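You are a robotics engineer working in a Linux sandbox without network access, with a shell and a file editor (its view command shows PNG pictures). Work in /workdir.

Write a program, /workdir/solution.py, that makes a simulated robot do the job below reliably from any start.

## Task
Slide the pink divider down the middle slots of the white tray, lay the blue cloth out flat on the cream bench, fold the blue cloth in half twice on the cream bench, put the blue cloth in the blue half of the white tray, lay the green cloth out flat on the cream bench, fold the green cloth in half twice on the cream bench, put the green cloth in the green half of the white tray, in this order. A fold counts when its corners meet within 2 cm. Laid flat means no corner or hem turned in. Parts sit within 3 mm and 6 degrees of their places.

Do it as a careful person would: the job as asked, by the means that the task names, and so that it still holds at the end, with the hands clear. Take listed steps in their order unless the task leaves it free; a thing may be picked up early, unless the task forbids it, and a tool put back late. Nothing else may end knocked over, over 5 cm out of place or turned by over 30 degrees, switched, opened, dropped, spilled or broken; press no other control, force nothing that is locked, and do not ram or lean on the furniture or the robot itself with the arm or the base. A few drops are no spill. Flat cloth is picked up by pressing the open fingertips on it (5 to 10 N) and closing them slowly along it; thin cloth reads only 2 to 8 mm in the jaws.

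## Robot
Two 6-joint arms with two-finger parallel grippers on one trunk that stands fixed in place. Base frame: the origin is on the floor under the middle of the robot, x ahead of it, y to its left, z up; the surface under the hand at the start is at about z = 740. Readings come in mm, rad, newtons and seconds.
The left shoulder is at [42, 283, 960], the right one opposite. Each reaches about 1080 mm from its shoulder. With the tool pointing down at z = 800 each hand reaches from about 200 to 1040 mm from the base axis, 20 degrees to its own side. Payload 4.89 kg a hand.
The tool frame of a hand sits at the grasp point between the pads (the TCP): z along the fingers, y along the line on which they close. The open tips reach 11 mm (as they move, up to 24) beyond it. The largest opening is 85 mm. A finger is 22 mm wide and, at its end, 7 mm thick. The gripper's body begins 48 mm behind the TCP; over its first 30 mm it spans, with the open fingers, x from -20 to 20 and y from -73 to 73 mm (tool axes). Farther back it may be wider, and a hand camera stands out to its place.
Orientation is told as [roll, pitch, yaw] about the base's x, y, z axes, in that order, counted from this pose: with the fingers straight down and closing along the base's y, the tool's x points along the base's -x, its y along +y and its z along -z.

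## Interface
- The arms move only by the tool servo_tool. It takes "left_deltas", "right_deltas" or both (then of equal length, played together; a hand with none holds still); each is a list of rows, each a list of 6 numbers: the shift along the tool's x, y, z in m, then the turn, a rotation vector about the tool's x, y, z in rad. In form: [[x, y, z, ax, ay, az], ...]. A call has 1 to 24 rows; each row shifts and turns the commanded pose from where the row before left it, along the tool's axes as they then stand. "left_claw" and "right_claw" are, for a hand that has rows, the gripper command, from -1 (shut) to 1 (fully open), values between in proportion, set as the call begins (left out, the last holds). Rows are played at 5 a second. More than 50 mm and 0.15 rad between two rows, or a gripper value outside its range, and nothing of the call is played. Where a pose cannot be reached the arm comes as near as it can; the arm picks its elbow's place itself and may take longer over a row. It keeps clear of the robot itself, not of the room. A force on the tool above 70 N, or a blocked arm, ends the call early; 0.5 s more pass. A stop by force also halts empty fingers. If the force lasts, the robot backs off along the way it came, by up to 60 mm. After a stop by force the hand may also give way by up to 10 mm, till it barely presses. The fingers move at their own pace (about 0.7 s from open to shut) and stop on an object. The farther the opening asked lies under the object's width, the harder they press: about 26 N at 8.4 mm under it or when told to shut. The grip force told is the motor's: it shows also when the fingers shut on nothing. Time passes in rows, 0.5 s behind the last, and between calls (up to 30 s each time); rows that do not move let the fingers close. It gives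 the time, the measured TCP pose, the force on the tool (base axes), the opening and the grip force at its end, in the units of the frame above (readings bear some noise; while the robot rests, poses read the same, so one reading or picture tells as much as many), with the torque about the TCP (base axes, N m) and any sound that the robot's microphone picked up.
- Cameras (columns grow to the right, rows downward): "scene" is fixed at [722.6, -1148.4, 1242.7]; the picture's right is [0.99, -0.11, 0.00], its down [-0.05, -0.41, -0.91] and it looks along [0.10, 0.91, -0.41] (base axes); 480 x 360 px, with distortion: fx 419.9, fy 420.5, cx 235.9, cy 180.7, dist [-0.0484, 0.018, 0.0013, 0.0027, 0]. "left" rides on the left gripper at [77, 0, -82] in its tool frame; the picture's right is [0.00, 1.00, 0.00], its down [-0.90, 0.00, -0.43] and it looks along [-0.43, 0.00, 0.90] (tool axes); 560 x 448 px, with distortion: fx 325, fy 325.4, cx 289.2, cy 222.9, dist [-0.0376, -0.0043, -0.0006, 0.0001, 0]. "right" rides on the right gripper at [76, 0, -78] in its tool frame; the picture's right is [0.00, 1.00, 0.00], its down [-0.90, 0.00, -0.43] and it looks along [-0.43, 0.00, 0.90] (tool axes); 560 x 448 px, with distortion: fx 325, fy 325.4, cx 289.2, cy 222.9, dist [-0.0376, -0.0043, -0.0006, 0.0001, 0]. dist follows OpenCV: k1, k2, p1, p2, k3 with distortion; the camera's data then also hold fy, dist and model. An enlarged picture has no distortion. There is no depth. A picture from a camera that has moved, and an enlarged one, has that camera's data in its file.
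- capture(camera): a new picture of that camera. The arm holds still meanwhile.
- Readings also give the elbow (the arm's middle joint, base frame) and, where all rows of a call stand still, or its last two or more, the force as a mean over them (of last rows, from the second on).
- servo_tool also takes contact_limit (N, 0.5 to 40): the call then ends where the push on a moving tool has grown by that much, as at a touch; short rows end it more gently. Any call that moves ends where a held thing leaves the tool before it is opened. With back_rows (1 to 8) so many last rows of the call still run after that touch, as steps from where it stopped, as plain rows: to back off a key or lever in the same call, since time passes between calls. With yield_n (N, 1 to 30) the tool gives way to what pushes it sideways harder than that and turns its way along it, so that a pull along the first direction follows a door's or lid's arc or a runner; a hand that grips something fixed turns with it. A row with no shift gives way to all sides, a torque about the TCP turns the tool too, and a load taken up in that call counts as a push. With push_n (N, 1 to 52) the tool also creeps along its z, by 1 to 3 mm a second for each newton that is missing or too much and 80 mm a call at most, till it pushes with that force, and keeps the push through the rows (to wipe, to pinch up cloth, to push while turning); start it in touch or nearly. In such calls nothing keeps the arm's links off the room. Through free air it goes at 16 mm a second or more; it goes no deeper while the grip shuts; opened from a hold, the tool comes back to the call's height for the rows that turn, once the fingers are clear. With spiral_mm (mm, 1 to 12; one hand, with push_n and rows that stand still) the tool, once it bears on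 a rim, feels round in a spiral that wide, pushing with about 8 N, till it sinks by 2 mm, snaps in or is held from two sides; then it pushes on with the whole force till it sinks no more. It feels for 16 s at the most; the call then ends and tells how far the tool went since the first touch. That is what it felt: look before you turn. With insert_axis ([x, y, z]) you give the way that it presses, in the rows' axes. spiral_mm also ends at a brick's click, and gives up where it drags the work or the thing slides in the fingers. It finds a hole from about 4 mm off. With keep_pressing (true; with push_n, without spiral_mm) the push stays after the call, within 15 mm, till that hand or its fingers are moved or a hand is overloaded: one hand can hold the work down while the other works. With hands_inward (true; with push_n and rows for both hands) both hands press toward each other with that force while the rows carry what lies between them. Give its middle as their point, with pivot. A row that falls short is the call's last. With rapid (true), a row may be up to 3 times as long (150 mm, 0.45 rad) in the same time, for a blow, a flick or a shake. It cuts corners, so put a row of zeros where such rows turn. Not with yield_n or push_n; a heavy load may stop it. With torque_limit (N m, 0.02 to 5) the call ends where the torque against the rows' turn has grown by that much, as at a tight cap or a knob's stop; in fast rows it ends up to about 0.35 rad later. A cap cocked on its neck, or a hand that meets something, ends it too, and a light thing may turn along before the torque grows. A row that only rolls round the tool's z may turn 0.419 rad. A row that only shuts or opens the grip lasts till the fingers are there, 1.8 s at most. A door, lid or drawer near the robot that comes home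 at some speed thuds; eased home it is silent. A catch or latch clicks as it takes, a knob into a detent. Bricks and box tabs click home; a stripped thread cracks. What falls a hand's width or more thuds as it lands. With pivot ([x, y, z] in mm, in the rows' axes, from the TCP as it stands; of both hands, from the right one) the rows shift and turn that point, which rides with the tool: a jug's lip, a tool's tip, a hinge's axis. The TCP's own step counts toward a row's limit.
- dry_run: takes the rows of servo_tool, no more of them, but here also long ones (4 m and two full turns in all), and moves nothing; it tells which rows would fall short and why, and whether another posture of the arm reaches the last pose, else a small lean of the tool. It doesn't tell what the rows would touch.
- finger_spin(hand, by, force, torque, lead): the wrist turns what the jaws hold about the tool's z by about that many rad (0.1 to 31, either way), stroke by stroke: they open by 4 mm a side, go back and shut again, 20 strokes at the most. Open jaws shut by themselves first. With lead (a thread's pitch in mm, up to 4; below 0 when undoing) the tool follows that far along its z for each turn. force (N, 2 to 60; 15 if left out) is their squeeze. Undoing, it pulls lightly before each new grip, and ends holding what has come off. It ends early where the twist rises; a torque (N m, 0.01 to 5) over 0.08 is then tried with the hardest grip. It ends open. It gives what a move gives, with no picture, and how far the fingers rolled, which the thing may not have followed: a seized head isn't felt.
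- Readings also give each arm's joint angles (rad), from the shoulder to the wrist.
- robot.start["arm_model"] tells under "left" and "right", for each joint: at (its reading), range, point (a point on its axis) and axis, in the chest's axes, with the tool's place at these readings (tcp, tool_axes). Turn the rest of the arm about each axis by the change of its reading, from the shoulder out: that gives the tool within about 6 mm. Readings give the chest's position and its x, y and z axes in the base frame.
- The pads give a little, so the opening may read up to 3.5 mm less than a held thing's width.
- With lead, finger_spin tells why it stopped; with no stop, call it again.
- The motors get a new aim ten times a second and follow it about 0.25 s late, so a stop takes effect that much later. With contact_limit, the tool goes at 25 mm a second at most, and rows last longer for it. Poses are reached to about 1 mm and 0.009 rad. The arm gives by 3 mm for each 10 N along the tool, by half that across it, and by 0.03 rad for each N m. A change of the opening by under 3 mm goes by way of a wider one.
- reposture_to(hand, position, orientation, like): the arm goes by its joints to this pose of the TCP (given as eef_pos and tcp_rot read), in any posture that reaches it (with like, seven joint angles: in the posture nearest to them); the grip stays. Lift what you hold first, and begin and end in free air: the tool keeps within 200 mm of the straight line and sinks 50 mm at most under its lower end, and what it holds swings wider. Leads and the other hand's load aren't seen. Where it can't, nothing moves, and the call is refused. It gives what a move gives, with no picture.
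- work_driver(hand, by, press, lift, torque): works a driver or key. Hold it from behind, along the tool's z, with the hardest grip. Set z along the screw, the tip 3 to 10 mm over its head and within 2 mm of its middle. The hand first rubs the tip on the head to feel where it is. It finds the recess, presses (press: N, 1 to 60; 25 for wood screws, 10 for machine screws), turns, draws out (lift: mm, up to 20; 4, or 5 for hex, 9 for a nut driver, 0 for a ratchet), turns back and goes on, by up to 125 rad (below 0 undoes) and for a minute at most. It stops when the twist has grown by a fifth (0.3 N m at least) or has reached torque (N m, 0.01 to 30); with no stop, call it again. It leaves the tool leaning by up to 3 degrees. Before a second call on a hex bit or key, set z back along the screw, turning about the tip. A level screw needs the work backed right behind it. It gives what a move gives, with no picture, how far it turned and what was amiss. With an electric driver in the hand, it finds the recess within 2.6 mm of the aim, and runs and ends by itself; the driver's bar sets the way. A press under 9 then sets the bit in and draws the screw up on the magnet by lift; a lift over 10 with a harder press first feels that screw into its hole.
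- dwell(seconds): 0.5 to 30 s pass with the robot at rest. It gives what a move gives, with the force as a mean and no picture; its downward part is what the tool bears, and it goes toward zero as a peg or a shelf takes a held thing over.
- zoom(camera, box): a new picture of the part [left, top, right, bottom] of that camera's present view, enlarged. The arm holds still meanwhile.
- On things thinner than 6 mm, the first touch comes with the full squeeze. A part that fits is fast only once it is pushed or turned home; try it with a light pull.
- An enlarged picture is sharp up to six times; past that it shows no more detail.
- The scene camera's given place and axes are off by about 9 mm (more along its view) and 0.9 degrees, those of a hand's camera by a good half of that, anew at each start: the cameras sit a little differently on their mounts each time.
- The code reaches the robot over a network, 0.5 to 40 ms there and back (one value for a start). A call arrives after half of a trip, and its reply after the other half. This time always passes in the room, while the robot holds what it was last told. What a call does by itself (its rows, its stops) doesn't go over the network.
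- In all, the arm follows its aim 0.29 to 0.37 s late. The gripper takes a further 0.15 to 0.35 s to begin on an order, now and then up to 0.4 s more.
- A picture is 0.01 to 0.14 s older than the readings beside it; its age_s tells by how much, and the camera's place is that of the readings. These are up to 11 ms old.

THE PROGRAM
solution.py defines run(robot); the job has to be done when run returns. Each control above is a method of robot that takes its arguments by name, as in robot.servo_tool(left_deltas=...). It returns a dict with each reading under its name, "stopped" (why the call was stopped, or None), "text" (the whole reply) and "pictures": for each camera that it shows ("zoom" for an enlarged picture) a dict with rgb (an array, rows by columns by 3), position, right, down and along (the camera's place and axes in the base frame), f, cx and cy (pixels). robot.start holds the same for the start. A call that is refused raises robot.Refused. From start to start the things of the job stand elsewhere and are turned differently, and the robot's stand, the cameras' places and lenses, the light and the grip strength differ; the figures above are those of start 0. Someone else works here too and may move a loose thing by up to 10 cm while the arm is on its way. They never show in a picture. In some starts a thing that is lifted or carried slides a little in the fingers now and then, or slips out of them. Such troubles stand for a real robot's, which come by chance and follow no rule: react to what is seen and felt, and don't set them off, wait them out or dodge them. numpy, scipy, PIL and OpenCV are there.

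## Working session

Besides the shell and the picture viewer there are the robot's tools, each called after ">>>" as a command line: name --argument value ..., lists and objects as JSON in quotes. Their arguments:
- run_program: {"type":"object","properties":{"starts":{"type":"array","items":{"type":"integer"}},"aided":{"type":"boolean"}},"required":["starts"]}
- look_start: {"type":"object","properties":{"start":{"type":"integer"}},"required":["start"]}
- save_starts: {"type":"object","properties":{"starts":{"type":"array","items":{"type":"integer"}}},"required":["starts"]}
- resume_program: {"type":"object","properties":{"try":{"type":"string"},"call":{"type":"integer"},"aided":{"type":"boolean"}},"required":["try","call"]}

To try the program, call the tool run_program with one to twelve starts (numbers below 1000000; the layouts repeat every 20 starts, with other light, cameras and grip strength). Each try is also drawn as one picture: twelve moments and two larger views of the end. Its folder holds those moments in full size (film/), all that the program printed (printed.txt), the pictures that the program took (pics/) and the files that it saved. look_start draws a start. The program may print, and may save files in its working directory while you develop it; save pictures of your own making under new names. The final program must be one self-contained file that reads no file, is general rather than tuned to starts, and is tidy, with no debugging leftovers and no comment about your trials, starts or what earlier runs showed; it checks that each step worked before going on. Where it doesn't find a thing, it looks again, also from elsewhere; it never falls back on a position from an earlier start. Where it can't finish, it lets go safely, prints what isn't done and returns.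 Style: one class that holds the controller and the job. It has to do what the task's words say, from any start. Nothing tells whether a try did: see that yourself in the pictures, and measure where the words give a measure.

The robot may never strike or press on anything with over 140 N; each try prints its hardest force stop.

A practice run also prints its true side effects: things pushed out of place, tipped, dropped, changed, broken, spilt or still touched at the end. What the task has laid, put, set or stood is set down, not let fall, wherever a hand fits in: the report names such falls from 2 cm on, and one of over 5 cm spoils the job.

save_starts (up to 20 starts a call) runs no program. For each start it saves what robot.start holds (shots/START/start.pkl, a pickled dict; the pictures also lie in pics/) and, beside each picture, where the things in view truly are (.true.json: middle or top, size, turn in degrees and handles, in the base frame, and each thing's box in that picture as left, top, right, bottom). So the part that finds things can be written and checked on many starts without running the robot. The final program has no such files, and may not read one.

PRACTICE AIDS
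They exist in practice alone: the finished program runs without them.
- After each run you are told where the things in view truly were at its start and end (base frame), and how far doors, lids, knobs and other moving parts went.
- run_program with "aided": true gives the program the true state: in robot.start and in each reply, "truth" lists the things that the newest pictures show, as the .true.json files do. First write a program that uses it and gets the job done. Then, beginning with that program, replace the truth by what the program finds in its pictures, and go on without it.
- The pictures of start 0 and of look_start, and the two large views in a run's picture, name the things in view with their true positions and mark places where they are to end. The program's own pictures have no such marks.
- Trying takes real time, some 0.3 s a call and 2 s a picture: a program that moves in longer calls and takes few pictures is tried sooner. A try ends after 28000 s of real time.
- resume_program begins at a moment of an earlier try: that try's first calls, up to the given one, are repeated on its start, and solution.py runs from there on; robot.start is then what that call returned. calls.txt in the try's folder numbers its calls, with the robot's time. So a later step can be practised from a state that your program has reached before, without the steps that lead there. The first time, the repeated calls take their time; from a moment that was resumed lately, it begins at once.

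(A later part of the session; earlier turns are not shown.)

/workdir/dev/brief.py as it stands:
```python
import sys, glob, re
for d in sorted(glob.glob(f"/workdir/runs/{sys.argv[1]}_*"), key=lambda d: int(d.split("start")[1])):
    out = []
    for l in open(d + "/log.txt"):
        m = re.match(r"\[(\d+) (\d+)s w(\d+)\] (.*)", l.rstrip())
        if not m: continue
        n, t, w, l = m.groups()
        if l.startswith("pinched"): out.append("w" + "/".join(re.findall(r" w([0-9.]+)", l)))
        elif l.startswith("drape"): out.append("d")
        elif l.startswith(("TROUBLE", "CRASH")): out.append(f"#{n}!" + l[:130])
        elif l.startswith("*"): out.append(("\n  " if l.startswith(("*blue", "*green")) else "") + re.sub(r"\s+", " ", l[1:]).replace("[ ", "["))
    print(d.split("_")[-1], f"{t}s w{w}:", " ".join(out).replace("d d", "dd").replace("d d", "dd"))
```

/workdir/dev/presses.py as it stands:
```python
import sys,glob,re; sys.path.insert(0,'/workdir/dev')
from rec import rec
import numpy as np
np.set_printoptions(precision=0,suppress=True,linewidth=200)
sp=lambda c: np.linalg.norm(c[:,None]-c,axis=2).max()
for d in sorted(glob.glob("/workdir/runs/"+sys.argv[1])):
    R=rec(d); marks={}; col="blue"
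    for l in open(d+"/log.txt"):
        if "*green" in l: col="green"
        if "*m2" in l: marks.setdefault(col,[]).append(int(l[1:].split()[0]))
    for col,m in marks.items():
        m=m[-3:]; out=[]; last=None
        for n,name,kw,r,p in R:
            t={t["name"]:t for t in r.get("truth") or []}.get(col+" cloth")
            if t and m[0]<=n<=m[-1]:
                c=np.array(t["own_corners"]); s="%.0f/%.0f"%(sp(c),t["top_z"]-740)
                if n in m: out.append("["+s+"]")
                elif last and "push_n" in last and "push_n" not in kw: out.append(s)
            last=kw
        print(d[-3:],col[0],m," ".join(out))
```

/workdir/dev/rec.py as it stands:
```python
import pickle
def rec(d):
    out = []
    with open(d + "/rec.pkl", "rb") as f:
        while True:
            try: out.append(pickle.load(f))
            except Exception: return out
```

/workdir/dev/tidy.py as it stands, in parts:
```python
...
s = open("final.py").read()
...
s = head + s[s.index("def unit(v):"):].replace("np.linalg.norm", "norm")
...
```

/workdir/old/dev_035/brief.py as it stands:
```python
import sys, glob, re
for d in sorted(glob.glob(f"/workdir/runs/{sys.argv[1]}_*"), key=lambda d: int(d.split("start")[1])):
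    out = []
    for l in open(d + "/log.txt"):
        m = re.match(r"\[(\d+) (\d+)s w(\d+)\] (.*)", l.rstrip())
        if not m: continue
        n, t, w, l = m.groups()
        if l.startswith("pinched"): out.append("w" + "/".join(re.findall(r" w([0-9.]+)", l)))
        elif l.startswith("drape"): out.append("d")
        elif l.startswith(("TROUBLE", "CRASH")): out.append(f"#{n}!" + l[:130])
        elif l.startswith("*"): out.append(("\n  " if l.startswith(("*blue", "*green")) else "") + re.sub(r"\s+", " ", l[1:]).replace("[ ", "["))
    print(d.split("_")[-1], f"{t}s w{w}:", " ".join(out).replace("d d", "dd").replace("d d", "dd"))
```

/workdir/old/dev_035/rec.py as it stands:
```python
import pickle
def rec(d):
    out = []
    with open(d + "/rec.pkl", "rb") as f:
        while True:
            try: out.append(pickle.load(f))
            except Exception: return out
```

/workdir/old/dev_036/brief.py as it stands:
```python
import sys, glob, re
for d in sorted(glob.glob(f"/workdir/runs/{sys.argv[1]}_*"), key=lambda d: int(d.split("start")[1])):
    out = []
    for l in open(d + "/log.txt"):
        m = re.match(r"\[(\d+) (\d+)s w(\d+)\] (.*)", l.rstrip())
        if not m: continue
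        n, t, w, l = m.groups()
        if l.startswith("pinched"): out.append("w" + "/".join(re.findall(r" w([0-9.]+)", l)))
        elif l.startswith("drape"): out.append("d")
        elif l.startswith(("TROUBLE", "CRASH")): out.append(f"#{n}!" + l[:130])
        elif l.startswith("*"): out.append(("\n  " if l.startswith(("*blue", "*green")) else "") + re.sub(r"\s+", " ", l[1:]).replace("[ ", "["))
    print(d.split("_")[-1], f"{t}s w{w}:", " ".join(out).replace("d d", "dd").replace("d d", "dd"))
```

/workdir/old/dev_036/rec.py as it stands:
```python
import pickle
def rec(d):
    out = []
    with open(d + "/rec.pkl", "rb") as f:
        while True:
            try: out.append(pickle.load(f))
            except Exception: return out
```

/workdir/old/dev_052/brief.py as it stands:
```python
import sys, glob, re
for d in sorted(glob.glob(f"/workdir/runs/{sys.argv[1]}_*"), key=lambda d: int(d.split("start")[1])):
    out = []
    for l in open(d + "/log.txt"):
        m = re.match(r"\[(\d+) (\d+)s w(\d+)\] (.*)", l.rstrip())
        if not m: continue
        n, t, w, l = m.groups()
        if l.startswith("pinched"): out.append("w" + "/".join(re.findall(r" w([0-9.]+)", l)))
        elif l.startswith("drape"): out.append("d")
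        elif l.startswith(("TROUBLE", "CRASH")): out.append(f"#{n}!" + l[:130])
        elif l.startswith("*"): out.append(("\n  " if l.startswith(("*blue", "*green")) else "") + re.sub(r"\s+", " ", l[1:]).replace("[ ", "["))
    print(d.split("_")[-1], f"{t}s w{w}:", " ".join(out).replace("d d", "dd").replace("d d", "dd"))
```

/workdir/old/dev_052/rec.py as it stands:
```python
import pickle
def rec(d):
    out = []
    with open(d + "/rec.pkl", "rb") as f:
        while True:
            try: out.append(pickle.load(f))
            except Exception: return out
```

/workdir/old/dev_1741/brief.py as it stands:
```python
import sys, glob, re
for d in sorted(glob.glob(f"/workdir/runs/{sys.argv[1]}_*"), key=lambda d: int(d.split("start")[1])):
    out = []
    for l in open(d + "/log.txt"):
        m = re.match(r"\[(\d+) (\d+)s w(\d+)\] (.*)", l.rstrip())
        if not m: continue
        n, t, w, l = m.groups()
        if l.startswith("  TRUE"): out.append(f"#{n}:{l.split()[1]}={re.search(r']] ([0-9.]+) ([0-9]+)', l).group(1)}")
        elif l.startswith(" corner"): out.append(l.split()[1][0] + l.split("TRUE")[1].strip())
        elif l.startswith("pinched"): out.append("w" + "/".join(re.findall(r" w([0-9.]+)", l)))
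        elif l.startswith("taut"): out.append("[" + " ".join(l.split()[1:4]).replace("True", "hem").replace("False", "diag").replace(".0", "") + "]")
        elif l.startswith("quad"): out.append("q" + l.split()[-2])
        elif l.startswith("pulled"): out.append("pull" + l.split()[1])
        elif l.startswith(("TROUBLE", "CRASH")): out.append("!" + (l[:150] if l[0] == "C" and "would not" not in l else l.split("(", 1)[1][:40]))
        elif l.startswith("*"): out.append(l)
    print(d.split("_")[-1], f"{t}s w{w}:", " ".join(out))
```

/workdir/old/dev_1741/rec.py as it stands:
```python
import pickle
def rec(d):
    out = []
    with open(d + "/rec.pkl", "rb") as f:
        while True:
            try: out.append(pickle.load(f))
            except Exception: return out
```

>>> run_program --starts '[236,237,238,239,240,241,242,243,244,245,246,247]' --aided true

```text
start 236: the program ran to its end; ended at 1504 s after 963 calls; force stops 0; side effects: none; picture: runs/064_start236/film.png
truly, at the start (base frame, mm): pink divider middle [868.0, -57.0, 769.0], turned -105.0 degrees; blue cloth middle [591.0, 192.0, 758.0], its own corners [[541.0, 289.0, 742.0], [538.0, 195.0, 741.0], [585.0, 93.0, 741.0], [669.0, 233.0, 742.0]], 31% lying open; cream bench top [768.0, -76.0, 740.0], turned -90.0 degrees; blue half of the white tray top [582.0, -386.0, 743.0], turned -90.0 degrees; green cloth middle [808.0, 244.0, 755.0], its own corners [[793.0, 214.0, 745.0], [809.0, 119.0, 741.0], [855.0, 172.0, 741.0], [855.0, 356.0, 741.0]], 37% lying open; green half of the white tray top [774.0, -386.0, 743.0], turned -90.0 degrees; white cloth tray middle [678.0, -386.0, 758.0], turned -90.0 degrees
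truly, at the end (base frame, mm): pink divider middle [679.0, -385.0, 769.0], turned -90.0 degrees; blue cloth middle [577.0, -382.0, 747.0], its own corners [[511.0, -321.0, 747.0], [515.0, -316.0, 746.0], [518.0, -313.0, 745.0], [515.0, -316.0, 745.0]], 26% lying open; cream bench top [768.0, -76.0, 740.0], turned -90.0 degrees; blue half of the white tray top [582.0, -386.0, 743.0], turned -90.0 degrees; green cloth middle [772.0, -385.0, 747.0], its own corners [[707.0, -323.0, 747.0], [716.0, -319.0, 747.0], [707.0, -318.0, 746.0], [710.0, -319.0, 745.0]], 26% lying open; green half of the white tray top [774.0, -385.0, 743.0], turned -90.0 degrees; white cloth tray middle [678.0, -386.0, 758.0], turned -90.0 degrees; orange club t-shirt middle [671.0, 648.0, 785.0], its own corners (two of the hem, then the upper outer ends) [[630.0, 577.0, 742.0], [657.0, 615.0, 741.0], [790.0, 589.0, 745.0], [702.0, 582.0, 744.0]], the middle of its top edge [697.0, 645.0, 841.0], 14% lying open
Starting over: the green cloth does not lie neatly.
Starting over: the green cloth does not lie neatly in the tray.

start 237: the program ran to its end; ended at 1155 s after 757 calls; force stops 0; side effects: none; picture: runs/064_start237/film.png
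truly, at the start (base frame, mm): pink divider middle [871.0, -9.0, 769.0], turned -120.0 degrees; blue cloth middle [591.0, 192.0, 758.0], its own corners [[541.0, 289.0, 742.0], [538.0, 195.0, 741.0], [585.0, 93.0, 741.0], [669.0, 233.0, 742.0]], 31% lying open; cream bench top [768.0, -76.0, 740.0], turned -90.0 degrees; blue half of the white tray top [582.0, -386.0, 743.0], turned -90.0 degrees; green cloth middle [808.0, 244.0, 755.0], its own corners [[793.0, 214.0, 745.0], [809.0, 119.0, 741.0], [855.0, 172.0, 741.0], [855.0, 356.0, 741.0]], 37% lying open; green half of the white tray top [774.0, -386.0, 743.0], turned -90.0 degrees; white cloth tray middle [678.0, -386.0, 758.0], turned -90.0 degrees; wooden stand middle [871.0, -9.0, 749.0], turned -120.0 degrees
truly, at the end (base frame, mm): pink divider middle [677.0, -384.0, 769.0], turned -90.0 degrees; blue cloth middle [578.0, -381.0, 747.0], its own corners [[515.0, -314.0, 750.0], [514.0, -315.0, 749.0], [514.0, -318.0, 745.0], [513.0, -322.0, 749.0]], 26% lying open; cream bench top [768.0, -76.0, 740.0], turned -90.0 degrees; blue half of the white tray top [582.0, -384.0, 743.0], turned -90.0 degrees; green cloth middle [769.0, -379.0, 747.0], its own corners [[707.0, -314.0, 747.0], [708.0, -311.0, 746.0], [709.0, -312.0, 745.0], [704.0, -317.0, 748.0]], 27% lying open; green half of the white tray top [774.0, -383.0, 743.0], turned -90.0 degrees; white cloth tray middle [678.0, -384.0, 758.0], turned -90.0 degrees; orange club t-shirt middle [671.0, 648.0, 785.0], its own corners (two of the hem, then the upper outer ends) [[630.0, 577.0, 742.0], [657.0, 615.0, 741.0], [790.0, 589.0, 745.0], [702.0, 582.0, 744.0]], the middle of its top edge [697.0, 645.0, 841.0], 14% lying open

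start 238: the program ran to its end; ended at 659 s after 430 calls; force stops 0; side effects: none; picture: runs/064_start238/film.png
truly, at the start (base frame, mm): pink divider middle [857.0, 8.0, 769.0], turned -75.0 degrees; blue cloth middle [591.0, 192.0, 758.0], its own corners [[541.0, 289.0, 742.0], [538.0, 195.0, 741.0], [585.0, 93.0, 741.0], [669.0, 233.0, 742.0]], 31% lying open; cream bench top [768.0, -76.0, 740.0], turned -90.0 degrees; blue half of the white tray top [582.0, -386.0, 743.0], turned -90.0 degrees; green cloth middle [808.0, 244.0, 755.0], its own corners [[793.0, 214.0, 745.0], [809.0, 119.0, 741.0], [855.0, 172.0, 741.0], [855.0, 356.0, 741.0]], 37% lying open; green half of the white tray top [774.0, -386.0, 743.0], turned -90.0 degrees; white cloth tray middle [678.0, -386.0, 758.0], turned -90.0 degrees; wooden stand middle [857.0, 8.0, 749.0], turned -75.0 degrees
truly, at the end (base frame, mm): pink divider middle [678.0, -386.0, 769.0], turned -90.0 degrees; blue cloth middle [576.0, -383.0, 747.0], its own corners [[513.0, -318.0, 745.0], [510.0, -325.0, 748.0], [510.0, -318.0, 747.0], [516.0, -317.0, 745.0]], 26% lying open; cream bench top [768.0, -76.0, 740.0], turned -90.0 degrees; blue half of the white tray top [582.0, -386.0, 743.0], turned -90.0 degrees; green cloth middle [769.0, -380.0, 747.0], its own corners [[706.0, -313.0, 749.0], [707.0, -317.0, 745.0], [708.0, -316.0, 745.0], [709.0, -317.0, 749.0]], 26% lying open; green half of the white tray top [774.0, -386.0, 743.0], turned -90.0 degrees; white cloth tray middle [678.0, -386.0, 758.0], turned -90.0 degrees; orange club t-shirt middle [671.0, 648.0, 785.0], its own corners (two of the hem, then the upper outer ends) [[630.0, 577.0, 742.0], [657.0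, 615.0, 741.0], [790.0, 589.0, 745.0], [702.0, 582.0, 744.0]], the middle of its top edge [697.0, 645.0, 841.0], 14% lying open

start 239: the program ran to its end; ended at 928 s after 604 calls; force stops 0; side effects: none; picture: runs/064_start239/film.png
truly, at the start (base frame, mm): pink divider middle [870.0, -97.0, 769.0], turned -83.0 degrees; blue cloth middle [591.0, 192.0, 758.0], its own corners [[541.0, 289.0, 742.0], [538.0, 195.0, 741.0], [585.0, 93.0, 741.0], [669.0, 233.0, 742.0]], 31% lying open; cream bench top [768.0, -76.0, 740.0], turned -90.0 degrees; blue half of the white tray top [582.0, -386.0, 743.0], turned -90.0 degrees; green cloth middle [808.0, 244.0, 755.0], its own corners [[793.0, 214.0, 745.0], [809.0, 119.0, 741.0], [855.0, 172.0, 741.0], [855.0, 356.0, 741.0]], 37% lying open; green half of the white tray top [774.0, -386.0, 743.0], turned -90.0 degrees; white cloth tray middle [678.0, -386.0, 758.0], turned -90.0 degrees; orange club t-shirt middle [671.0, 648.0, 785.0], its own corners (two of the hem, then the upper outer ends) [[630.0, 577.0, 742.0], [657.0, 615.0, 741.0], [790.0, 589.0, 745.0], [702.0, 582.0, 744.0]], the middle of its top edge [697.0, 645.0, 841.0], 14% lying open
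truly, at the end (base frame, mm): pink divider middle [677.0, -385.0, 769.0], turned -90.0 degrees; blue cloth middle [571.0, -383.0, 750.0], its own corners [[517.0, -316.0, 745.0], [515.0, -321.0, 747.0], [517.0, -313.0, 747.0], [518.0, -317.0, 746.0]], 24% lying open; cream bench top [768.0, -76.0, 740.0], turned -90.0 degrees; blue half of the white tray top [581.0, -385.0, 743.0], turned -90.0 degrees; green cloth middle [770.0, -384.0, 748.0], its own corners [[706.0, -314.0, 745.0], [714.0, -315.0, 750.0], [710.0, -321.0, 752.0], [708.0, -323.0, 753.0]], 27% lying open; green half of the white tray top [773.0, -385.0, 743.0], turned -90.0 degrees; white cloth tray middle [677.0, -385.0, 758.0], turned -90.0 degrees; orange club t-shirt middle [671.0, 648.0, 785.0], its own corners (two of the hem, then the upper outer ends) [[630.0, 577.0, 742.0], [657.0, 615.0, 741.0], [790.0, 589.0, 745.0], [702.0, 582.0, 744.0]], the middle of its top edge [697.0, 645.0, 841.0], 14% lying open

start 240: the program ran to its end; ended at 840 s after 558 calls; force stops 0; side effects: none; picture: runs/064_start240/film.png
truly, at the start (base frame, mm): pink divider middle [882.0, -98.0, 769.0], turned -117.0 degrees; blue cloth middle [591.0, 192.0, 758.0], its own corners [[541.0, 290.0, 742.0], [538.0, 196.0, 741.0], [584.0, 94.0, 741.0], [669.0, 233.0, 742.0]], 31% lying open; cream bench top [768.0, -76.0, 740.0], turned -90.0 degrees; blue half of the white tray top [582.0, -386.0, 743.0], turned -90.0 degrees; green cloth middle [808.0, 245.0, 755.0], its own corners [[793.0, 214.0, 745.0], [809.0, 119.0, 741.0], [855.0, 172.0, 741.0], [855.0, 357.0, 741.0]], 37% lying open; green half of the white tray top [774.0, -386.0, 743.0], turned -90.0 degrees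; white cloth tray middle [678.0, -386.0, 758.0], turned -90.0 degrees; wooden stand middle [882.0, -98.0, 749.0], turned -117.0 degrees
truly, at the end (base frame, mm): pink divider middle [678.0, -383.0, 769.0], turned -90.0 degrees; blue cloth middle [580.0, -381.0, 747.0], its own corners [[518.0, -314.0, 750.0], [516.0, -316.0, 750.0], [516.0, -319.0, 745.0], [518.0, -319.0, 750.0]], 26% lying open; cream bench top [768.0, -76.0, 740.0], turned -90.0 degrees; blue half of the white tray top [583.0, -384.0, 743.0], turned -90.0 degrees; green cloth middle [767.0, -378.0, 747.0], its own corners [[701.0, -311.0, 746.0], [703.0, -315.0, 746.0], [703.0, -315.0, 745.0], [702.0, -319.0, 748.0]], 27% lying open; green half of the white tray top [775.0, -383.0, 743.0], turned -90.0 degrees; white cloth tray middle [679.0, -384.0, 758.0], turned -90.0 degrees; orange club t-shirt middle [671.0, 648.0, 785.0], its own corners (two of the hem, then the upper outer ends) [[630.0, 577.0, 742.0], [656.0, 616.0, 741.0], [789.0, 590.0, 745.0], [702.0, 583.0, 744.0]], the middle of its top edge [697.0, 646.0, 841.0], 14% lying open

start 241: the program ran to its end; ended at 747 s after 476 calls; force stops 0; side effects: none; picture: runs/064_start241/film.png
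truly, at the start (base frame, mm): pink divider middle [885.0, -176.0, 769.0], turned -54.0 degrees; blue cloth middle [591.0, 192.0, 758.0], its own corners [[541.0, 290.0, 742.0], [538.0, 196.0, 741.0], [584.0, 94.0, 741.0], [669.0, 233.0, 742.0]], 31% lying open; cream bench top [768.0, -76.0, 740.0], turned -90.0 degrees; blue half of the white tray top [582.0, -386.0, 743.0], turned -90.0 degrees; green cloth middle [808.0, 245.0, 755.0], its own corners [[793.0, 214.0, 745.0], [809.0, 119.0, 741.0], [855.0, 172.0, 741.0], [855.0, 357.0, 741.0]], 37% lying open; green half of the white tray top [774.0, -386.0, 743.0], turned -90.0 degrees; white cloth tray middle [678.0, -386.0, 758.0], turned -90.0 degrees; wooden stand middle [885.0, -176.0, 749.0], turned -54.0 degrees
truly, at the end (base frame, mm): pink divider middle [679.0, -385.0, 769.0], turned -90.0 degrees; blue cloth middle [580.0, -384.0, 747.0], its own corners [[515.0, -316.0, 751.0], [515.0, -319.0, 749.0], [517.0, -322.0, 745.0], [517.0, -324.0, 750.0]], 27% lying open; cream bench top [768.0, -76.0, 740.0], turned -90.0 degrees; blue half of the white tray top [583.0, -386.0, 743.0], turned -90.0 degrees; green cloth middle [771.0, -387.0, 747.0], its own corners [[705.0, -325.0, 747.0], [710.0, -323.0, 747.0], [710.0, -319.0, 746.0], [715.0, -322.0, 745.0]], 27% lying open; green half of the white tray top [775.0, -386.0, 743.0], turned -90.0 degrees; white cloth tray middle [679.0, -386.0, 758.0], turned -90.0 degrees; orange club t-shirt middle [671.0, 648.0, 785.0], its own corners (two of the hem, then the upper outer ends) [[630.0, 577.0, 742.0], [656.0, 616.0, 741.0], [789.0, 590.0, 745.0], [702.0, 583.0, 744.0]], the middle of its top edge [697.0, 646.0, 841.0], 14% lying open

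start 242: the program ran to its end; ended at 903 s after 560 calls; force stops 0; side effects: none; picture: runs/064_start242/film.png
truly, at the start (base frame, mm): pink divider middle [886.0, -69.0, 769.0], turned -53.0 degrees; blue cloth middle [591.0, 192.0, 758.0], its own corners [[541.0, 290.0, 742.0], [538.0, 196.0, 741.0], [584.0, 94.0, 741.0], [669.0, 233.0, 742.0]], 31% lying open; cream bench top [768.0, -76.0, 740.0], turned -90.0 degrees; blue half of the white tray top [582.0, -386.0, 743.0], turned -90.0 degrees; green cloth middle [808.0, 245.0, 755.0], its own corners [[793.0, 214.0, 745.0], [809.0, 119.0, 741.0], [855.0, 172.0, 741.0], [855.0, 357.0, 741.0]], 37% lying open; green half of the white tray top [774.0, -386.0, 743.0], turned -90.0 degrees; white cloth tray middle [678.0, -386.0, 758.0], turned -90.0 degrees; wooden stand middle [886.0, -69.0, 749.0], turned -53.0 degrees
truly, at the end (base frame, mm):

start 243: the program ran to its end; ended at 2221 s after 1419 calls; force stops 0; side effects: none; picture: runs/064_start243/film.png
truly, at the start (base frame, mm): pink divider middle [910.0, -87.0, 769.0], turned -82.0 degrees; blue cloth middle [591.0, 192.0, 758.0], its own corners [[541.0, 289.0, 742.0], [538.0, 195.0, 741.0], [585.0, 93.0, 741.0], [669.0, 233.0, 742.0]], 31% lying open; cream bench top [768.0, -76.0, 740.0], turned -90.0 degrees; blue half of the white tray top [582.0, -386.0, 743.0], turned -90.0 degrees; green cloth middle [808.0, 244.0, 755.0], its own corners [[793.0, 214.0, 745.0], [809.0, 119.0, 741.0], [855.0, 172.0, 741.0], [855.0, 356.0, 741.0]], 37% lying open; green half of the white tray top [774.0, -386.0, 743.0], turned -90.0 degrees; white cloth tray middle [678.0, -386.0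, 758.0], turned -90.0 degrees; orange club t-shirt middle [671.0, 648.0, 785.0], its own corners (two of the hem, then the upper outer ends) [[630.0, 577.0, 742.0], [657.0, 615.0, 741.0], [790.0, 589.0, 745.0], [702.0, 582.0, 744.0]], the middle of its top edge [697.0, 645.0, 841.0], 14% lying open; wooden stand middle [910.0, -87.0, 749.0], turned -82.0 degrees
truly, at the end (base frame, mm): pink divider middle [677.0, -385.0, 769.0], turned -90.0 degrees; blue cloth middle [576.0, -380.0, 748.0], its own corners [[509.0, -315.0, 750.0], [515.0, -315.0, 754.0], [512.0, -320.0, 754.0], [511.0, -317.0, 745.0]], 26% lying open; cream bench top [768.0, -76.0, 740.0], turned -90.0 degrees; blue half of the white tray top [581.0, -384.0, 743.0], turned -90.0 degrees; green cloth middle [770.0, -382.0, 746.0], its own corners [[708.0, -316.0, 745.0], [707.0, -317.0, 747.0], [707.0, -315.0, 748.0], [709.0, -323.0, 749.0]], 26% lying open; green half of the white tray top [773.0, -385.0, 743.0], turned -90.0 degrees; white cloth tray middle [677.0, -385.0, 758.0], turned -90.0 degrees; orange club t-shirt middle [671.0, 648.0, 785.0], its own corners (two of the hem, then the upper outer ends) [[630.0, 577.0, 742.0], [657.0, 615.0, 741.0], [790.0, 589.0, 745.0], [702.0, 582.0, 744.0]], the middle of its top edge [697.0, 645.0, 841.0], 14% lying open
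Starting over: the hands would meet.
Starting over: the blue cloth would not lie flat.

start 244: the program ran to its end; ended at 74 s after 44 calls; force stops 0; side effects: none; picture: runs/064_start244/film.png
truly, at the start (base frame, mm): pink divider middle [907.0, -119.0, 769.0], turned -115.0 degrees; blue cloth middle [591.0, 192.0, 758.0], its own corners [[541.0, 289.0, 742.0], [538.0, 195.0, 741.0], [585.0, 93.0, 741.0], [669.0, 233.0, 742.0]], 31% lying open; cream bench top [768.0, -76.0, 740.0], turned -90.0 degrees; blue half of the white tray top [582.0, -386.0, 743.0], turned -90.0 degrees; green cloth middle [808.0, 244.0, 755.0], its own corners [[793.0, 214.0, 745.0], [809.0, 119.0, 741.0], [855.0, 172.0, 741.0], [855.0, 356.0, 741.0]], 37% lying open; green half of the white tray top [774.0, -386.0, 743.0], turned -90.0 degrees; white cloth tray middle [678.0, -386.0, 758.0], turned -90.0 degrees; wooden stand middle [907.0, -119.0, 749.0], turned -115.0 degrees
truly, at the end (base frame, mm): pink divider middle [938.0, -138.0, 754.0], turned -115.0 degrees; blue cloth middle [591.0, 192.0, 758.0], its own corners [[541.0, 289.0, 742.0], [538.0, 195.0, 741.0], [585.0, 93.0, 741.0], [669.0, 233.0, 742.0]], 31% lying open; cream bench top [768.0, -76.0, 740.0], turned -90.0 degrees; blue half of the white tray top [582.0, -386.0, 743.0], turned -90.0 degrees; green cloth middle [808.0, 244.0, 755.0], its own corners [[793.0, 214.0, 745.0], [809.0, 119.0, 741.0], [855.0, 172.0, 741.0], [855.0, 356.0, 741.0]], 37% lying open; green half of the white tray top [774.0, -386.0, 743.0], turned -90.0 degrees; white cloth tray middle [678.0, -386.0, 758.0], turned -90.0 degrees; orange club t-shirt middle [671.0, 648.0, 785.0], its own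 corners (two of the hem, then the upper outer ends) [[630.0, 577.0, 742.0], [657.0, 615.0, 741.0], [790.0, 589.0, 745.0], [702.0, 582.0, 744.0]], the middle of its top edge [697.0, 645.0, 841.0], 14% lying open
Stopped: the divider lies out of reach. Not done: slide the divider into its slots; lay the blue cloth out flat; fold the blue cloth twice; put the blue cloth in the tray; lay the green cloth out flat; fold the green cloth twice; put the green cloth in the tray.

start 245: the program ran to its end; ended at 788 s after 516 calls; force stops 0; side effects: none; picture: runs/064_start245/film.png
truly, at the start (base frame, mm): pink divider middle [869.0, -150.0, 769.0], turned -118.0 degrees; blue cloth middle [591.0, 192.0, 758.0], its own corners [[541.0, 289.0, 742.0], [538.0, 195.0, 741.0], [585.0, 93.0, 741.0], [669.0, 233.0, 742.0]], 31% lying open; cream bench top [768.0, -76.0, 740.0], turned -90.0 degrees; blue half of the white tray top [582.0, -386.0, 743.0], turned -90.0 degrees; green cloth middle [808.0, 244.0, 755.0], its own corners [[793.0, 214.0, 745.0], [809.0, 119.0, 741.0], [855.0, 172.0, 741.0], [855.0, 356.0, 741.0]], 37% lying open; green half of the white tray top [774.0, -386.0, 743.0], turned -90.0 degrees; white cloth tray middle [678.0, -386.0, 758.0], turned -90.0 degrees
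truly, at the end (base frame, mm): pink divider middle [678.0, -389.0, 769.0], turned -90.0 degrees; blue cloth middle [579.0, -390.0, 747.0], its own corners [[518.0, -324.0, 752.0], [521.0, -326.0, 750.0], [515.0, -326.0, 745.0], [513.0, -333.0, 750.0]], 27% lying open; cream bench top [768.0, -76.0, 740.0], turned -90.0 degrees; blue half of the white tray top [583.0, -390.0, 743.0], turned -90.0 degrees; green cloth middle [772.0, -381.0, 747.0], its own corners [[712.0, -312.0, 745.0], [709.0, -318.0, 747.0], [707.0, -316.0, 746.0], [708.0, -320.0, 745.0]], 27% lying open; green half of the white tray top [775.0, -388.0, 743.0], turned -90.0 degrees; white cloth tray middle [679.0, -389.0, 758.0], turned -90.0 degrees; orange club t-shirt middle [671.0, 648.0, 785.0], its own corners (two of the hem, then the upper outer ends) [[630.0, 577.0, 742.0], [657.0, 615.0, 741.0], [790.0, 589.0, 745.0], [702.0, 582.0, 744.0]], the middle of its top edge [697.0, 645.0, 841.0], 14% lying open

start 246: the program ran to its end; ended at 669 s after 421 calls; force stops 0; side effects: none; picture: runs/064_start246/film.png
truly, at the start (base frame, mm): pink divider middle [834.0, 20.0, 769.0], turned -71.0 degrees; blue cloth middle [591.0, 192.0, 758.0], its own corners [[541.0, 289.0, 742.0], [538.0, 195.0, 741.0], [585.0, 93.0, 741.0], [669.0, 233.0, 742.0]], 31% lying open; cream bench top [768.0, -76.0, 740.0], turned -90.0 degrees; blue half of the white tray top [582.0, -386.0, 743.0], turned -90.0 degrees; green cloth middle [808.0, 244.0, 755.0], its own corners [[793.0, 214.0, 745.0], [809.0, 119.0, 741.0], [855.0, 172.0, 741.0], [855.0, 356.0, 741.0]], 37% lying open; green half of the white tray top [774.0, -386.0, 743.0], turned -90.0 degrees;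 white cloth tray middle [678.0, -386.0, 758.0], turned -90.0 degrees
truly, at the end (base frame, mm): pink divider middle [677.0, -386.0, 769.0], turned -90.0 degrees; blue cloth middle [577.0, -377.0, 747.0], its own corners [[514.0, -309.0, 750.0], [516.0, -308.0, 750.0], [516.0, -308.0, 745.0], [517.0, -316.0, 750.0]], 27% lying open; cream bench top [768.0, -76.0, 740.0], turned -90.0 degrees; blue half of the white tray top [582.0, -385.0, 743.0], turned -90.0 degrees; green cloth middle [771.0, -381.0, 747.0], its own corners [[710.0, -314.0, 745.0], [710.0, -318.0, 745.0], [708.0, -318.0, 749.0], [710.0, -315.0, 746.0]], 27% lying open; green half of the white tray top [774.0, -386.0, 743.0], turned -90.0 degrees; white cloth tray middle [678.0, -385.0, 758.0], turned -90.0 degrees; orange club t-shirt middle [671.0, 648.0, 785.0], its own corners (two of the hem, then the upper outer ends) [[630.0, 577.0, 742.0], [657.0, 615.0, 741.0], [790.0, 589.0, 745.0], [702.0, 582.0, 744.0]], the middle of its top edge [697.0, 645.0, 841.0], 14% lying open

start 247: the program ran to its end; ended at 710 s after 457 calls; force stops 0; side effects: none; picture: runs/064_start247/film.png
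truly, at the start (base frame, mm): pink divider middle [902.0, -150.0, 769.0], turned -94.0 degrees; blue cloth middle [591.0, 192.0, 758.0], its own corners [[541.0, 289.0, 742.0], [538.0, 195.0, 741.0], [585.0, 93.0, 741.0], [669.0, 233.0, 742.0]], 31% lying open; cream bench top [768.0, -76.0, 740.0], turned -90.0 degrees; blue half of the white tray top [582.0, -386.0, 743.0], turned -90.0 degrees; green cloth middle [808.0, 244.0, 755.0], its own corners [[793.0, 214.0, 745.0], [809.0, 119.0, 741.0], [855.0, 172.0, 741.0], [855.0, 356.0, 741.0]], 37% lying open; green half of the white tray top [774.0, -386.0, 743.0], turned -90.0 degrees; white cloth tray middle [678.0, -386.0, 758.0], turned -90.0 degrees
truly, at the end (base frame, mm): pink divider middle [679.0, -384.0, 769.0], turned -90.0 degrees; blue cloth middle [579.0, -386.0, 747.0], its own corners [[519.0, -323.0, 745.0], [514.0, -321.0, 747.0], [514.0, -318.0, 746.0], [516.0, -326.0, 745.0]], 27% lying open; cream bench top [768.0, -76.0, 740.0], turned -90.0 degrees; blue half of the white tray top [584.0, -385.0, 743.0], turned -90.0 degrees; green cloth middle [773.0, -375.0, 749.0], its own corners [[715.0, -311.0, 745.0], [714.0, -312.0, 747.0], [711.0, -307.0, 745.0], [710.0, -317.0, 745.0]], 26% lying open; green half of the white tray top [776.0, -384.0, 743.0], turned -90.0 degrees; white cloth tray middle [680.0, -385.0, 758.0], turned -90.0 degrees; orange club t-shirt middle [671.0, 648.0, 785.0], its own corners (two of the hem, then the upper outer ends) [[630.0, 577.0, 742.0], [657.0, 615.0, 741.0], [790.0, 589.0, 745.0], [702.0, 582.0, 744.0]], the middle of its top edge [697.0, 645.0, 841.0], 14% lying open
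```

```bash
cd /workdir/dev; python3 brief.py 064; python3 presses.py '064_*'
```

```text
start236 1501s w4063: take 
  blue dd open 0.99 w1.7/1.7 m1 [3 4] w2.2/1.8 m2 5 m2 5 w2.8 m2 11 seen 1.0 0 True 
  green dddd open 1.0 w1.5/1.5 m1 [6 6] #334!TROUBLE the green cloth does not lie neatly sides:1077 < sides:1361 < fold:1144 < put_away:1230 m2 271 seen 0.0 0 False 
  green dd shake shake ddddd open 1.0 w1.4/1.8 m1 [7 2] w1.4/2.1 m2 148 m2 148 w2.5 m2 150 seen 0.0 0 False #632!TROUBLE the green cloth does not lie neatly in the tray put_away:1236 m2 150 seen 0.0 0 False shake 
  green dddd shake shake dddd open 1.0 w1.7/1.6 m1 [9 6] w2.4/1.9 m2 12 m2 12 w3.1 m2 10 seen 1.0 0 True
start237 1152s w3115: take take take take take take take take take take take take take take take take take take take 
  blue dddd open 1.0 w1.5/1.6 m1 [2 19] w2.2/1.9 m2 6 m2 6 w3.1 m2 8 seen 1.0 0 True 
  green ddddd shake shake dddd open 1.0 w1.6/1.5 m1 [2 4] w2.1/1.8 m2 5 m2 6 w3.2 m2 8 seen 1.0 0 True
start238 656s w1916: take 
  blue ddd open 1.0 w1.6/1.8 m1 [6 4] w2.3/2.0 m2 6 m2 7 w2.6 m2 10 seen 1.0 0 True 
  green ddd open 1.0 w1.5/1.7 m1 [6 5] w1.9/2.0 m2 9 m2 9 w2.7 m2 6 seen 1.0 0 True
start239 924s w2743: take 
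  blue ddd open 1.0 w1.6/1.6 m1 [8 4] w1.9/2.3 m2 9 m2 9 w3.1 m2 8 seen 1.0 0 True 
  green ddddd shake shake dddd open 0.98 w1.6/1.7 m1 [11 4] w2.0/2.0 m2 13 m2 11 w3.4 m2 12 seen 1.0 0 True
start240 837s w2272: take take take take take take take take take take take take take take take 
  blue dddd open 1.0 w1.9/1.4 m1 [2 15] w2.2/2.0 m2 7 m2 7 w3.2 m2 7 seen 1.0 0 True 
  green ddd open 1.0 w1.5/1.9 m1 [7 5] w2.2/2.1 m2 10 m2 9 w3.4 m2 8 seen 1.0 0 True
start241 744s w1970: take 
  blue dddd open 0.99 w1.6/1.7 m1 [8 17] w2.0/1.8 m2 11 m2 11 w3.4 m2 9 seen 1.0 0 True 
  green dddd open 1.0 w1.8/1.5 m1 [5 7] w1.9/2.1 m2 10 m2 8 w3.1 m2 11 seen 1.0 0 True
start242 899s w2176: take take take take 
  blue ddd open 0.31 w1.6/1.8 m1 [140 112] w2.1/1.8 m2 201 m2 201 w3.6 m2 201 seen 1.0 0 True 
  green ddd open 0.37 w1.5/1.9 m1 [156 70] w2.1/2.1 m2 242 m2 242 w3.2 m2 242 seen 1.0 0 True
start243 2218s w5965: take 
  blue ddddd open 1.0 w1.6/1.7 m1 [12 7] w2.1/1.9 m2 14 #250!TROUBLE the hands would meet move:291 < rise:281 < press_creases:1160 < put_away:1232 m2 13 seen 0.0 0 False 
  blue dd shake shake dd shake shake ddd shake shake dd shake shake dddd shake shake dd #732!TROUBLE the blue cloth would not lie flat flatten:1067 < flatten:1349 < put_away:1228 m2 304 seen 0.0 0 False 
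  blue dd shake shake ddd shake shake dddddd open 0.99 w1.5/1.5 m1 [12 5] w1.8/2.2 m2 12 m2 12 w3.4 m2 10 seen 1.0 0 True 
  green dddddd open 0.98 w1.6/1.7 m1 [4 8] w1.8/2.1 m2 8 m2 8 w3.4 m2 8 seen 1.0 0 True
start244 47s w83: take
start245 785s w2033: take take 
  blue dddd open 1.0 w1.8/1.5 m1 [6 26] w1.8/1.9 m2 9 m2 9 w3.3 m2 11 seen 1.0 0 True 
  green dddd open 1.0 w1.7/1.7 m1 [5 5] w1.7/1.9 m2 6 m2 6 w3.2 m2 9 seen 1.0 0 True
start246 666s w1904: take 
  blue dddd open 1.0 w1.6/1.5 m1 [6 16] w2.1/2.0 m2 8 m2 8 w3.1 m2 9 seen 1.0 0 True 
  green dd open 0.99 w1.8/1.4 m1 [2 6] w1.9/2.1 m2 7 m2 6 w3.4 m2 6 seen 1.0 0 True
start247 707s w1946: take 
  blue ddd open 1.0 w1.5/1.4 m1 [3 6] w2.0/2.1 m2 14 m2 14 w3.1 m2 8 seen 1.0 0 True 
  green dddd open 0.99 w1.8/1.8 m1 [5 7] w2.0/2.0 m2 10 m2 10 w3.0 m2 10 seen 1.0 0 True
236 b [152, 186, 216] [5/27] 4/28 4/20 4/16 4/16 4/16 4/17 [5/17] 8/11 [11/19]
236 g [900, 932, 962] [12/20] 11/20 11/20 11/16 11/14 11/14 11/14 [12/14] 11/12 [10/17]
237 b [341, 373, 403] [6/16] 6/16 6/16 6/16 6/17 6/16 6/13 [6/13] 10/12 [8/18]
237 g [693, 725, 756] [5/15] 7/15 7/15 7/15 7/15 7/16 7/12 [6/12] 12/12 [8/17]
238 b [177, 211, 242] [6/15] 6/15 6/15 6/15 6/13 6/14 6/13 [7/13] 11/11 [10/20]
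238 g [364, 398, 429] [9/14] 8/14 8/14 8/14 8/13 7/14 8/12 [9/12] 15/12 [6/21]
239 b [177, 211, 241] [9/14] 9/13 9/14 9/13 9/13 9/13 9/13 [9/13] 9/12 [8/33]
239 g [539, 573, 603] [13/32] 10/32 11/31 10/20 10/15 10/16 10/16 [11/16] 13/15 [12/26]
240 b [307, 341, 372] [7/16] 6/16 5/16 5/16 5/17 5/17 5/14 [7/14] 8/12 [7/21]
240 g [493, 527, 557] [10/14] 10/14 9/14 9/14 9/14 9/14 9/14 [9/14] 14/12 [8/19]
241 b [195, 229, 260] [11/19] 11/19 11/19 10/19 10/19 10/18 10/14 [11/14] 10/13 [9/18]
241 g [412, 444, 475] [10/15] 8/15 8/13 8/13 8/13 8/13 8/13 [8/13] 9/10 [11/18]
242 b [311, 345, 376] 
242 g [497, 529, 559] 
243 b [1094, 1128, 1158] [12/18] 7/18 7/18 7/15 7/15 6/16 6/16 [12/16] 23/15 [10/19]
243 g [1355, 1387, 1418] [8/19] 7/19 7/19 7/15 7/15 7/15 6/12 [8/12] 16/11 [8/17]
245 b [244, 278, 309] [9/19] 8/20 8/19 8/15 8/17 7/17 8/14 [9/14] 14/13 [11/17]
245 g [450, 484, 515] [6/16] 6/16 6/16 6/16 6/16 6/17 6/14 [6/14] 12/14 [9/20]
246 b [193, 227, 258] [8/15] 7/15 7/15 8/15 8/16 8/18 8/14 [8/14] 12/13 [9/18]
246 g [356, 390, 420] [7/21] 5/22 5/15 5/14 5/14 5/14 5/14 [6/14] 13/13 [6/20]
247 b [177, 211, 241] [14/18] 15/18 15/18 15/18 15/18 15/16 15/14 [14/14] 13/15 [8/18]
247 g [391, 425, 456] [10/16] 10/16 10/17 10/17 10/17 10/16 9/14 [10/14] 12/13 [10/25]
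```

```bash
cd /workdir/dev; cat > dtrack.py <<'E'
import sys; sys.path.insert(0,'/workdir/dev')
from rec import rec
import numpy as np
from scipy.spatial.transform import Rotation
d="/workdir/runs/"+sys.argv[1]; a,b=int(sys.argv[2]),int(sys.argv[3]); last=None
for n,name,kw,r,p in rec(d):
    if a<=n<=b and name!="capture":
        t={t["name"]:t for t in r.get("truth") or []}.get("pink divider")
        tips=[(np.array(r[h+"_eef_pos"])+24*(Rotation.from_euler("xyz",r[h+"_tcp_rot"]).as_matrix()@[0,0,-1])).astype(int).tolist()+[round(r[h+"_gripper_width"])] for h in ("left","right") if h+"_deltas" in kw]
        print(n,round(r["time_s"]),*[str(x).replace(" ","") for x in tips],t and (np.array(t["centre"]).astype(int).tolist(),t["yaw"]),(r["stopped"] or "")[:50])
E
python3 dtrack.py 064_start237 20 130; echo; python3 dtrack.py 064_start244 24 44
```

```text
21 37 [760,228,1098,85] [399,-432,970,85] ([871, -9, 769], -120.0) 
23 44 [398,430,971,85] [687,-258,1091,85] ([871, -9, 769], -120.0) 
25 47 [685,221,1094,85] [399,-429,969,85] ([871, -9, 769], -120.0) 
27 51 [402,428,971,85] [805,-123,902,85] ([871, -9, 769], -120.0) 
29 52 [399,430,970,85] [874,-90,897,85] ([871, -9, 769], -120.0) 
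31 56 [868,-10,815,50] ([871, -9, 769], -120.0) 
33 59 [400,430,970,85] [817,-66,1088,85] ([871, -9, 769], -120.0) 
35 61 [399,428,969,85] [824,-85,901,85] ([871, -9, 769], -120.0) 
37 63 [400,430,970,85] [886,-57,898,85] ([871, -9, 769], -120.0) 
39 67 [867,-11,817,50] ([871, -9, 769], -120.0) 
41 69 [399,430,969,85] [816,-65,1090,85] ([871, -9, 769], -120.0) 
43 72 [400,430,971,85] [824,-91,899,85] ([871, -9, 769], -120.0) 
45 74 [399,429,969,85] [881,-59,898,85] ([871, -9, 769], -120.0) 
47 77 [868,-10,817,50] ([871, -9, 769], -120.0) 
49 80 [399,429,970,85] [816,-65,1089,85] ([871, -9, 769], -120.0) 
51 82 [400,430,970,85] [829,-78,903,85] ([871, -9, 769], -120.0) 
53 84 [400,429,970,85] [886,-54,896,85] ([871, -9, 769], -120.0) 
55 88 [869,-9,815,50] ([871, -9, 769], -120.0) 
57 90 [399,429,970,85] [814,-66,1090,85] ([871, -9, 769], -120.0) 
59 93 [399,429,971,85] [824,-86,899,85] ([871, -9, 769], -120.0) 
61 94 [400,429,969,85] [886,-57,897,85] ([871, -9, 769], -120.0) 
63 98 [869,-7,816,50] ([871, -9, 769], -120.0) 
65 101 [399,430,970,85] [814,-67,1088,85] ([871, -9, 769], -120.0) 
67 103 [400,430,969,85] [829,-79,903,85] ([871, -9, 769], -120.0) 
69 105 [399,429,970,85] [887,-52,897,85] ([871, -9, 769], -120.0) 
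71 108 [870,-7,817,50] ([871, -9, 769], -120.0) 
73 111 [399,430,970,85] [815,-64,1091,85] ([871, -9, 769], -120.0) 
75 114 [400,430,970,85] [824,-89,901,85] ([871, -9, 769], -120.0) 
77 115 [400,430,970,85] [881,-65,896,85] ([871, -9, 769], -120.0) 
79 119 [868,-8,816,51] ([871, -9, 769], -120.0) 
81 122 [399,429,969,85] [816,-65,1089,85] ([871, -9, 769], -120.0) 
83 124 [400,430,970,85] [824,-91,901,85] ([871, -9, 769], -120.0) 
85 126 [399,429,970,85] [879,-61,897,85] ([871, -9, 769], -120.0) 
87 129 [868,-10,817,50] ([871, -9, 769], -120.0) 
89 132 [400,429,970,85] [815,-64,1091,85] ([871, -9, 769], -120.0) 
91 134 [400,430,969,85] [824,-92,901,85] ([871, -9, 769], -120.0) 
93 136 [399,429,970,85] [882,-64,896,85] ([871, -9, 769], -120.0) 
95 140 [867,-11,814,51] ([871, -9, 769], -120.0) 
97 143 [399,429,969,85] [812,-67,1088,85] ([871, -9, 769], -120.0) 
99 145 [400,430,970,85] [831,-80,899,85] ([871, -9, 769], -120.0) 
101 147 [399,429,970,85] [886,-54,898,85] ([871, -9, 769], -120.0) 
103 150 [869,-9,817,51] ([871, -9, 769], -120.0) 
105 153 [401,429,970,85] [815,-62,1092,85] ([871, -9, 769], -120.0) 
107 155 [399,429,970,85] [825,-91,899,85] ([871, -9, 769], -120.0) 
109 157 [399,429,969,85] [882,-58,897,85] ([871, -9, 769], -120.0) 
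111 161 [868,-9,815,50] ([871, -9, 769], -120.0) 
113 164 [401,429,970,85] [816,-63,1092,85] ([871, -9, 769], -120.0) 
115 166 [400,430,970,85] [825,-81,899,85] ([871, -9, 769], -120.0) 
117 168 [399,430,970,85] [888,-53,898,85] ([871, -9, 769], -120.0) 
119 171 [868,-11,815,50] ([871, -9, 769], -120.0) 
121 174 [398,431,970,85] [816,-67,1090,85] ([871, -9, 769], -120.0) 
123 176 [400,429,970,85] [826,-87,900,85] ([871, -9, 769], -120.0) 
125 178 [400,430,969,85] [881,-58,897,85] ([871, -9, 769], -120.0) 
127 181 [867,-8,817,51] ([871, -9, 769], -120.0) 
129 184 [399,429,970,85] [816,-66,1090,85] ([871, -9, 769], -120.0) 

25 46 [399,430,968,85] [851,-188,907,85] ([907, -119, 769], -115.0) 
27 47 [400,430,969,85] [914,-168,897,85] ([907, -119, 769], -115.0) 
29 51 [908,-118,814,50] ([907, -119, 769], -115.0) 
31 53 [908,-118,770,50] ([907, -119, 769], -115.0) 
32 55 [908,-119,770,8] ([908, -119, 769], -115.0) 
33 56 [908,-118,816,0] ([935, -137, 755], -115.0) 
34 58 [909,-118,815,40] ([938, -138, 754], -115.0) 
35 59 [909,-118,861,40] ([938, -138, 754], -115.0) 
36 62 [400,430,969,85] [680,-325,923,85] ([938, -138, 754], -115.0) 
38 65 [400,430,969,85] [847,-163,1088,85] ([938, -138, 754], -115.0) 
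40 67 [399,430,968,85] [882,-192,907,85] ([938, -138, 754], -115.0) 
42 70 [399,430,969,85] [932,-178,897,85] ([938, -138, 754], -115.0) 
44 74 [399,430,968,85] [402,-428,970,85] ([938, -138, 754], -115.0) 
```

```bash
cd /workdir/dev; python3 - <<'E'
import cv2
a=cv2.imread("/workdir/runs/064_start242/film.png"); print(a.shape)
cv2.imwrite("/workdir/view/s.png",cv2.resize(a,None,fx=0.75,fy=0.75,interpolation=cv2.INTER_AREA))
from rec import rec
R=rec("/workdir/runs/064_start242"); print([(n,len(r.get("truth") or [])) for (n,name,kw,r,p),q in zip(R[1:],R) if len(r.get("truth") or [])!=len(q[3].get("truth") or [])][-12:])
E
```

```text
(1000, 1280, 3)
[(127, 8), (131, 9), (137, 8), (144, 9), (150, 8), (159, 0), (170, 9), (173, 8), (184, 9), (186, 8), (190, 9), (194, 0)]
```

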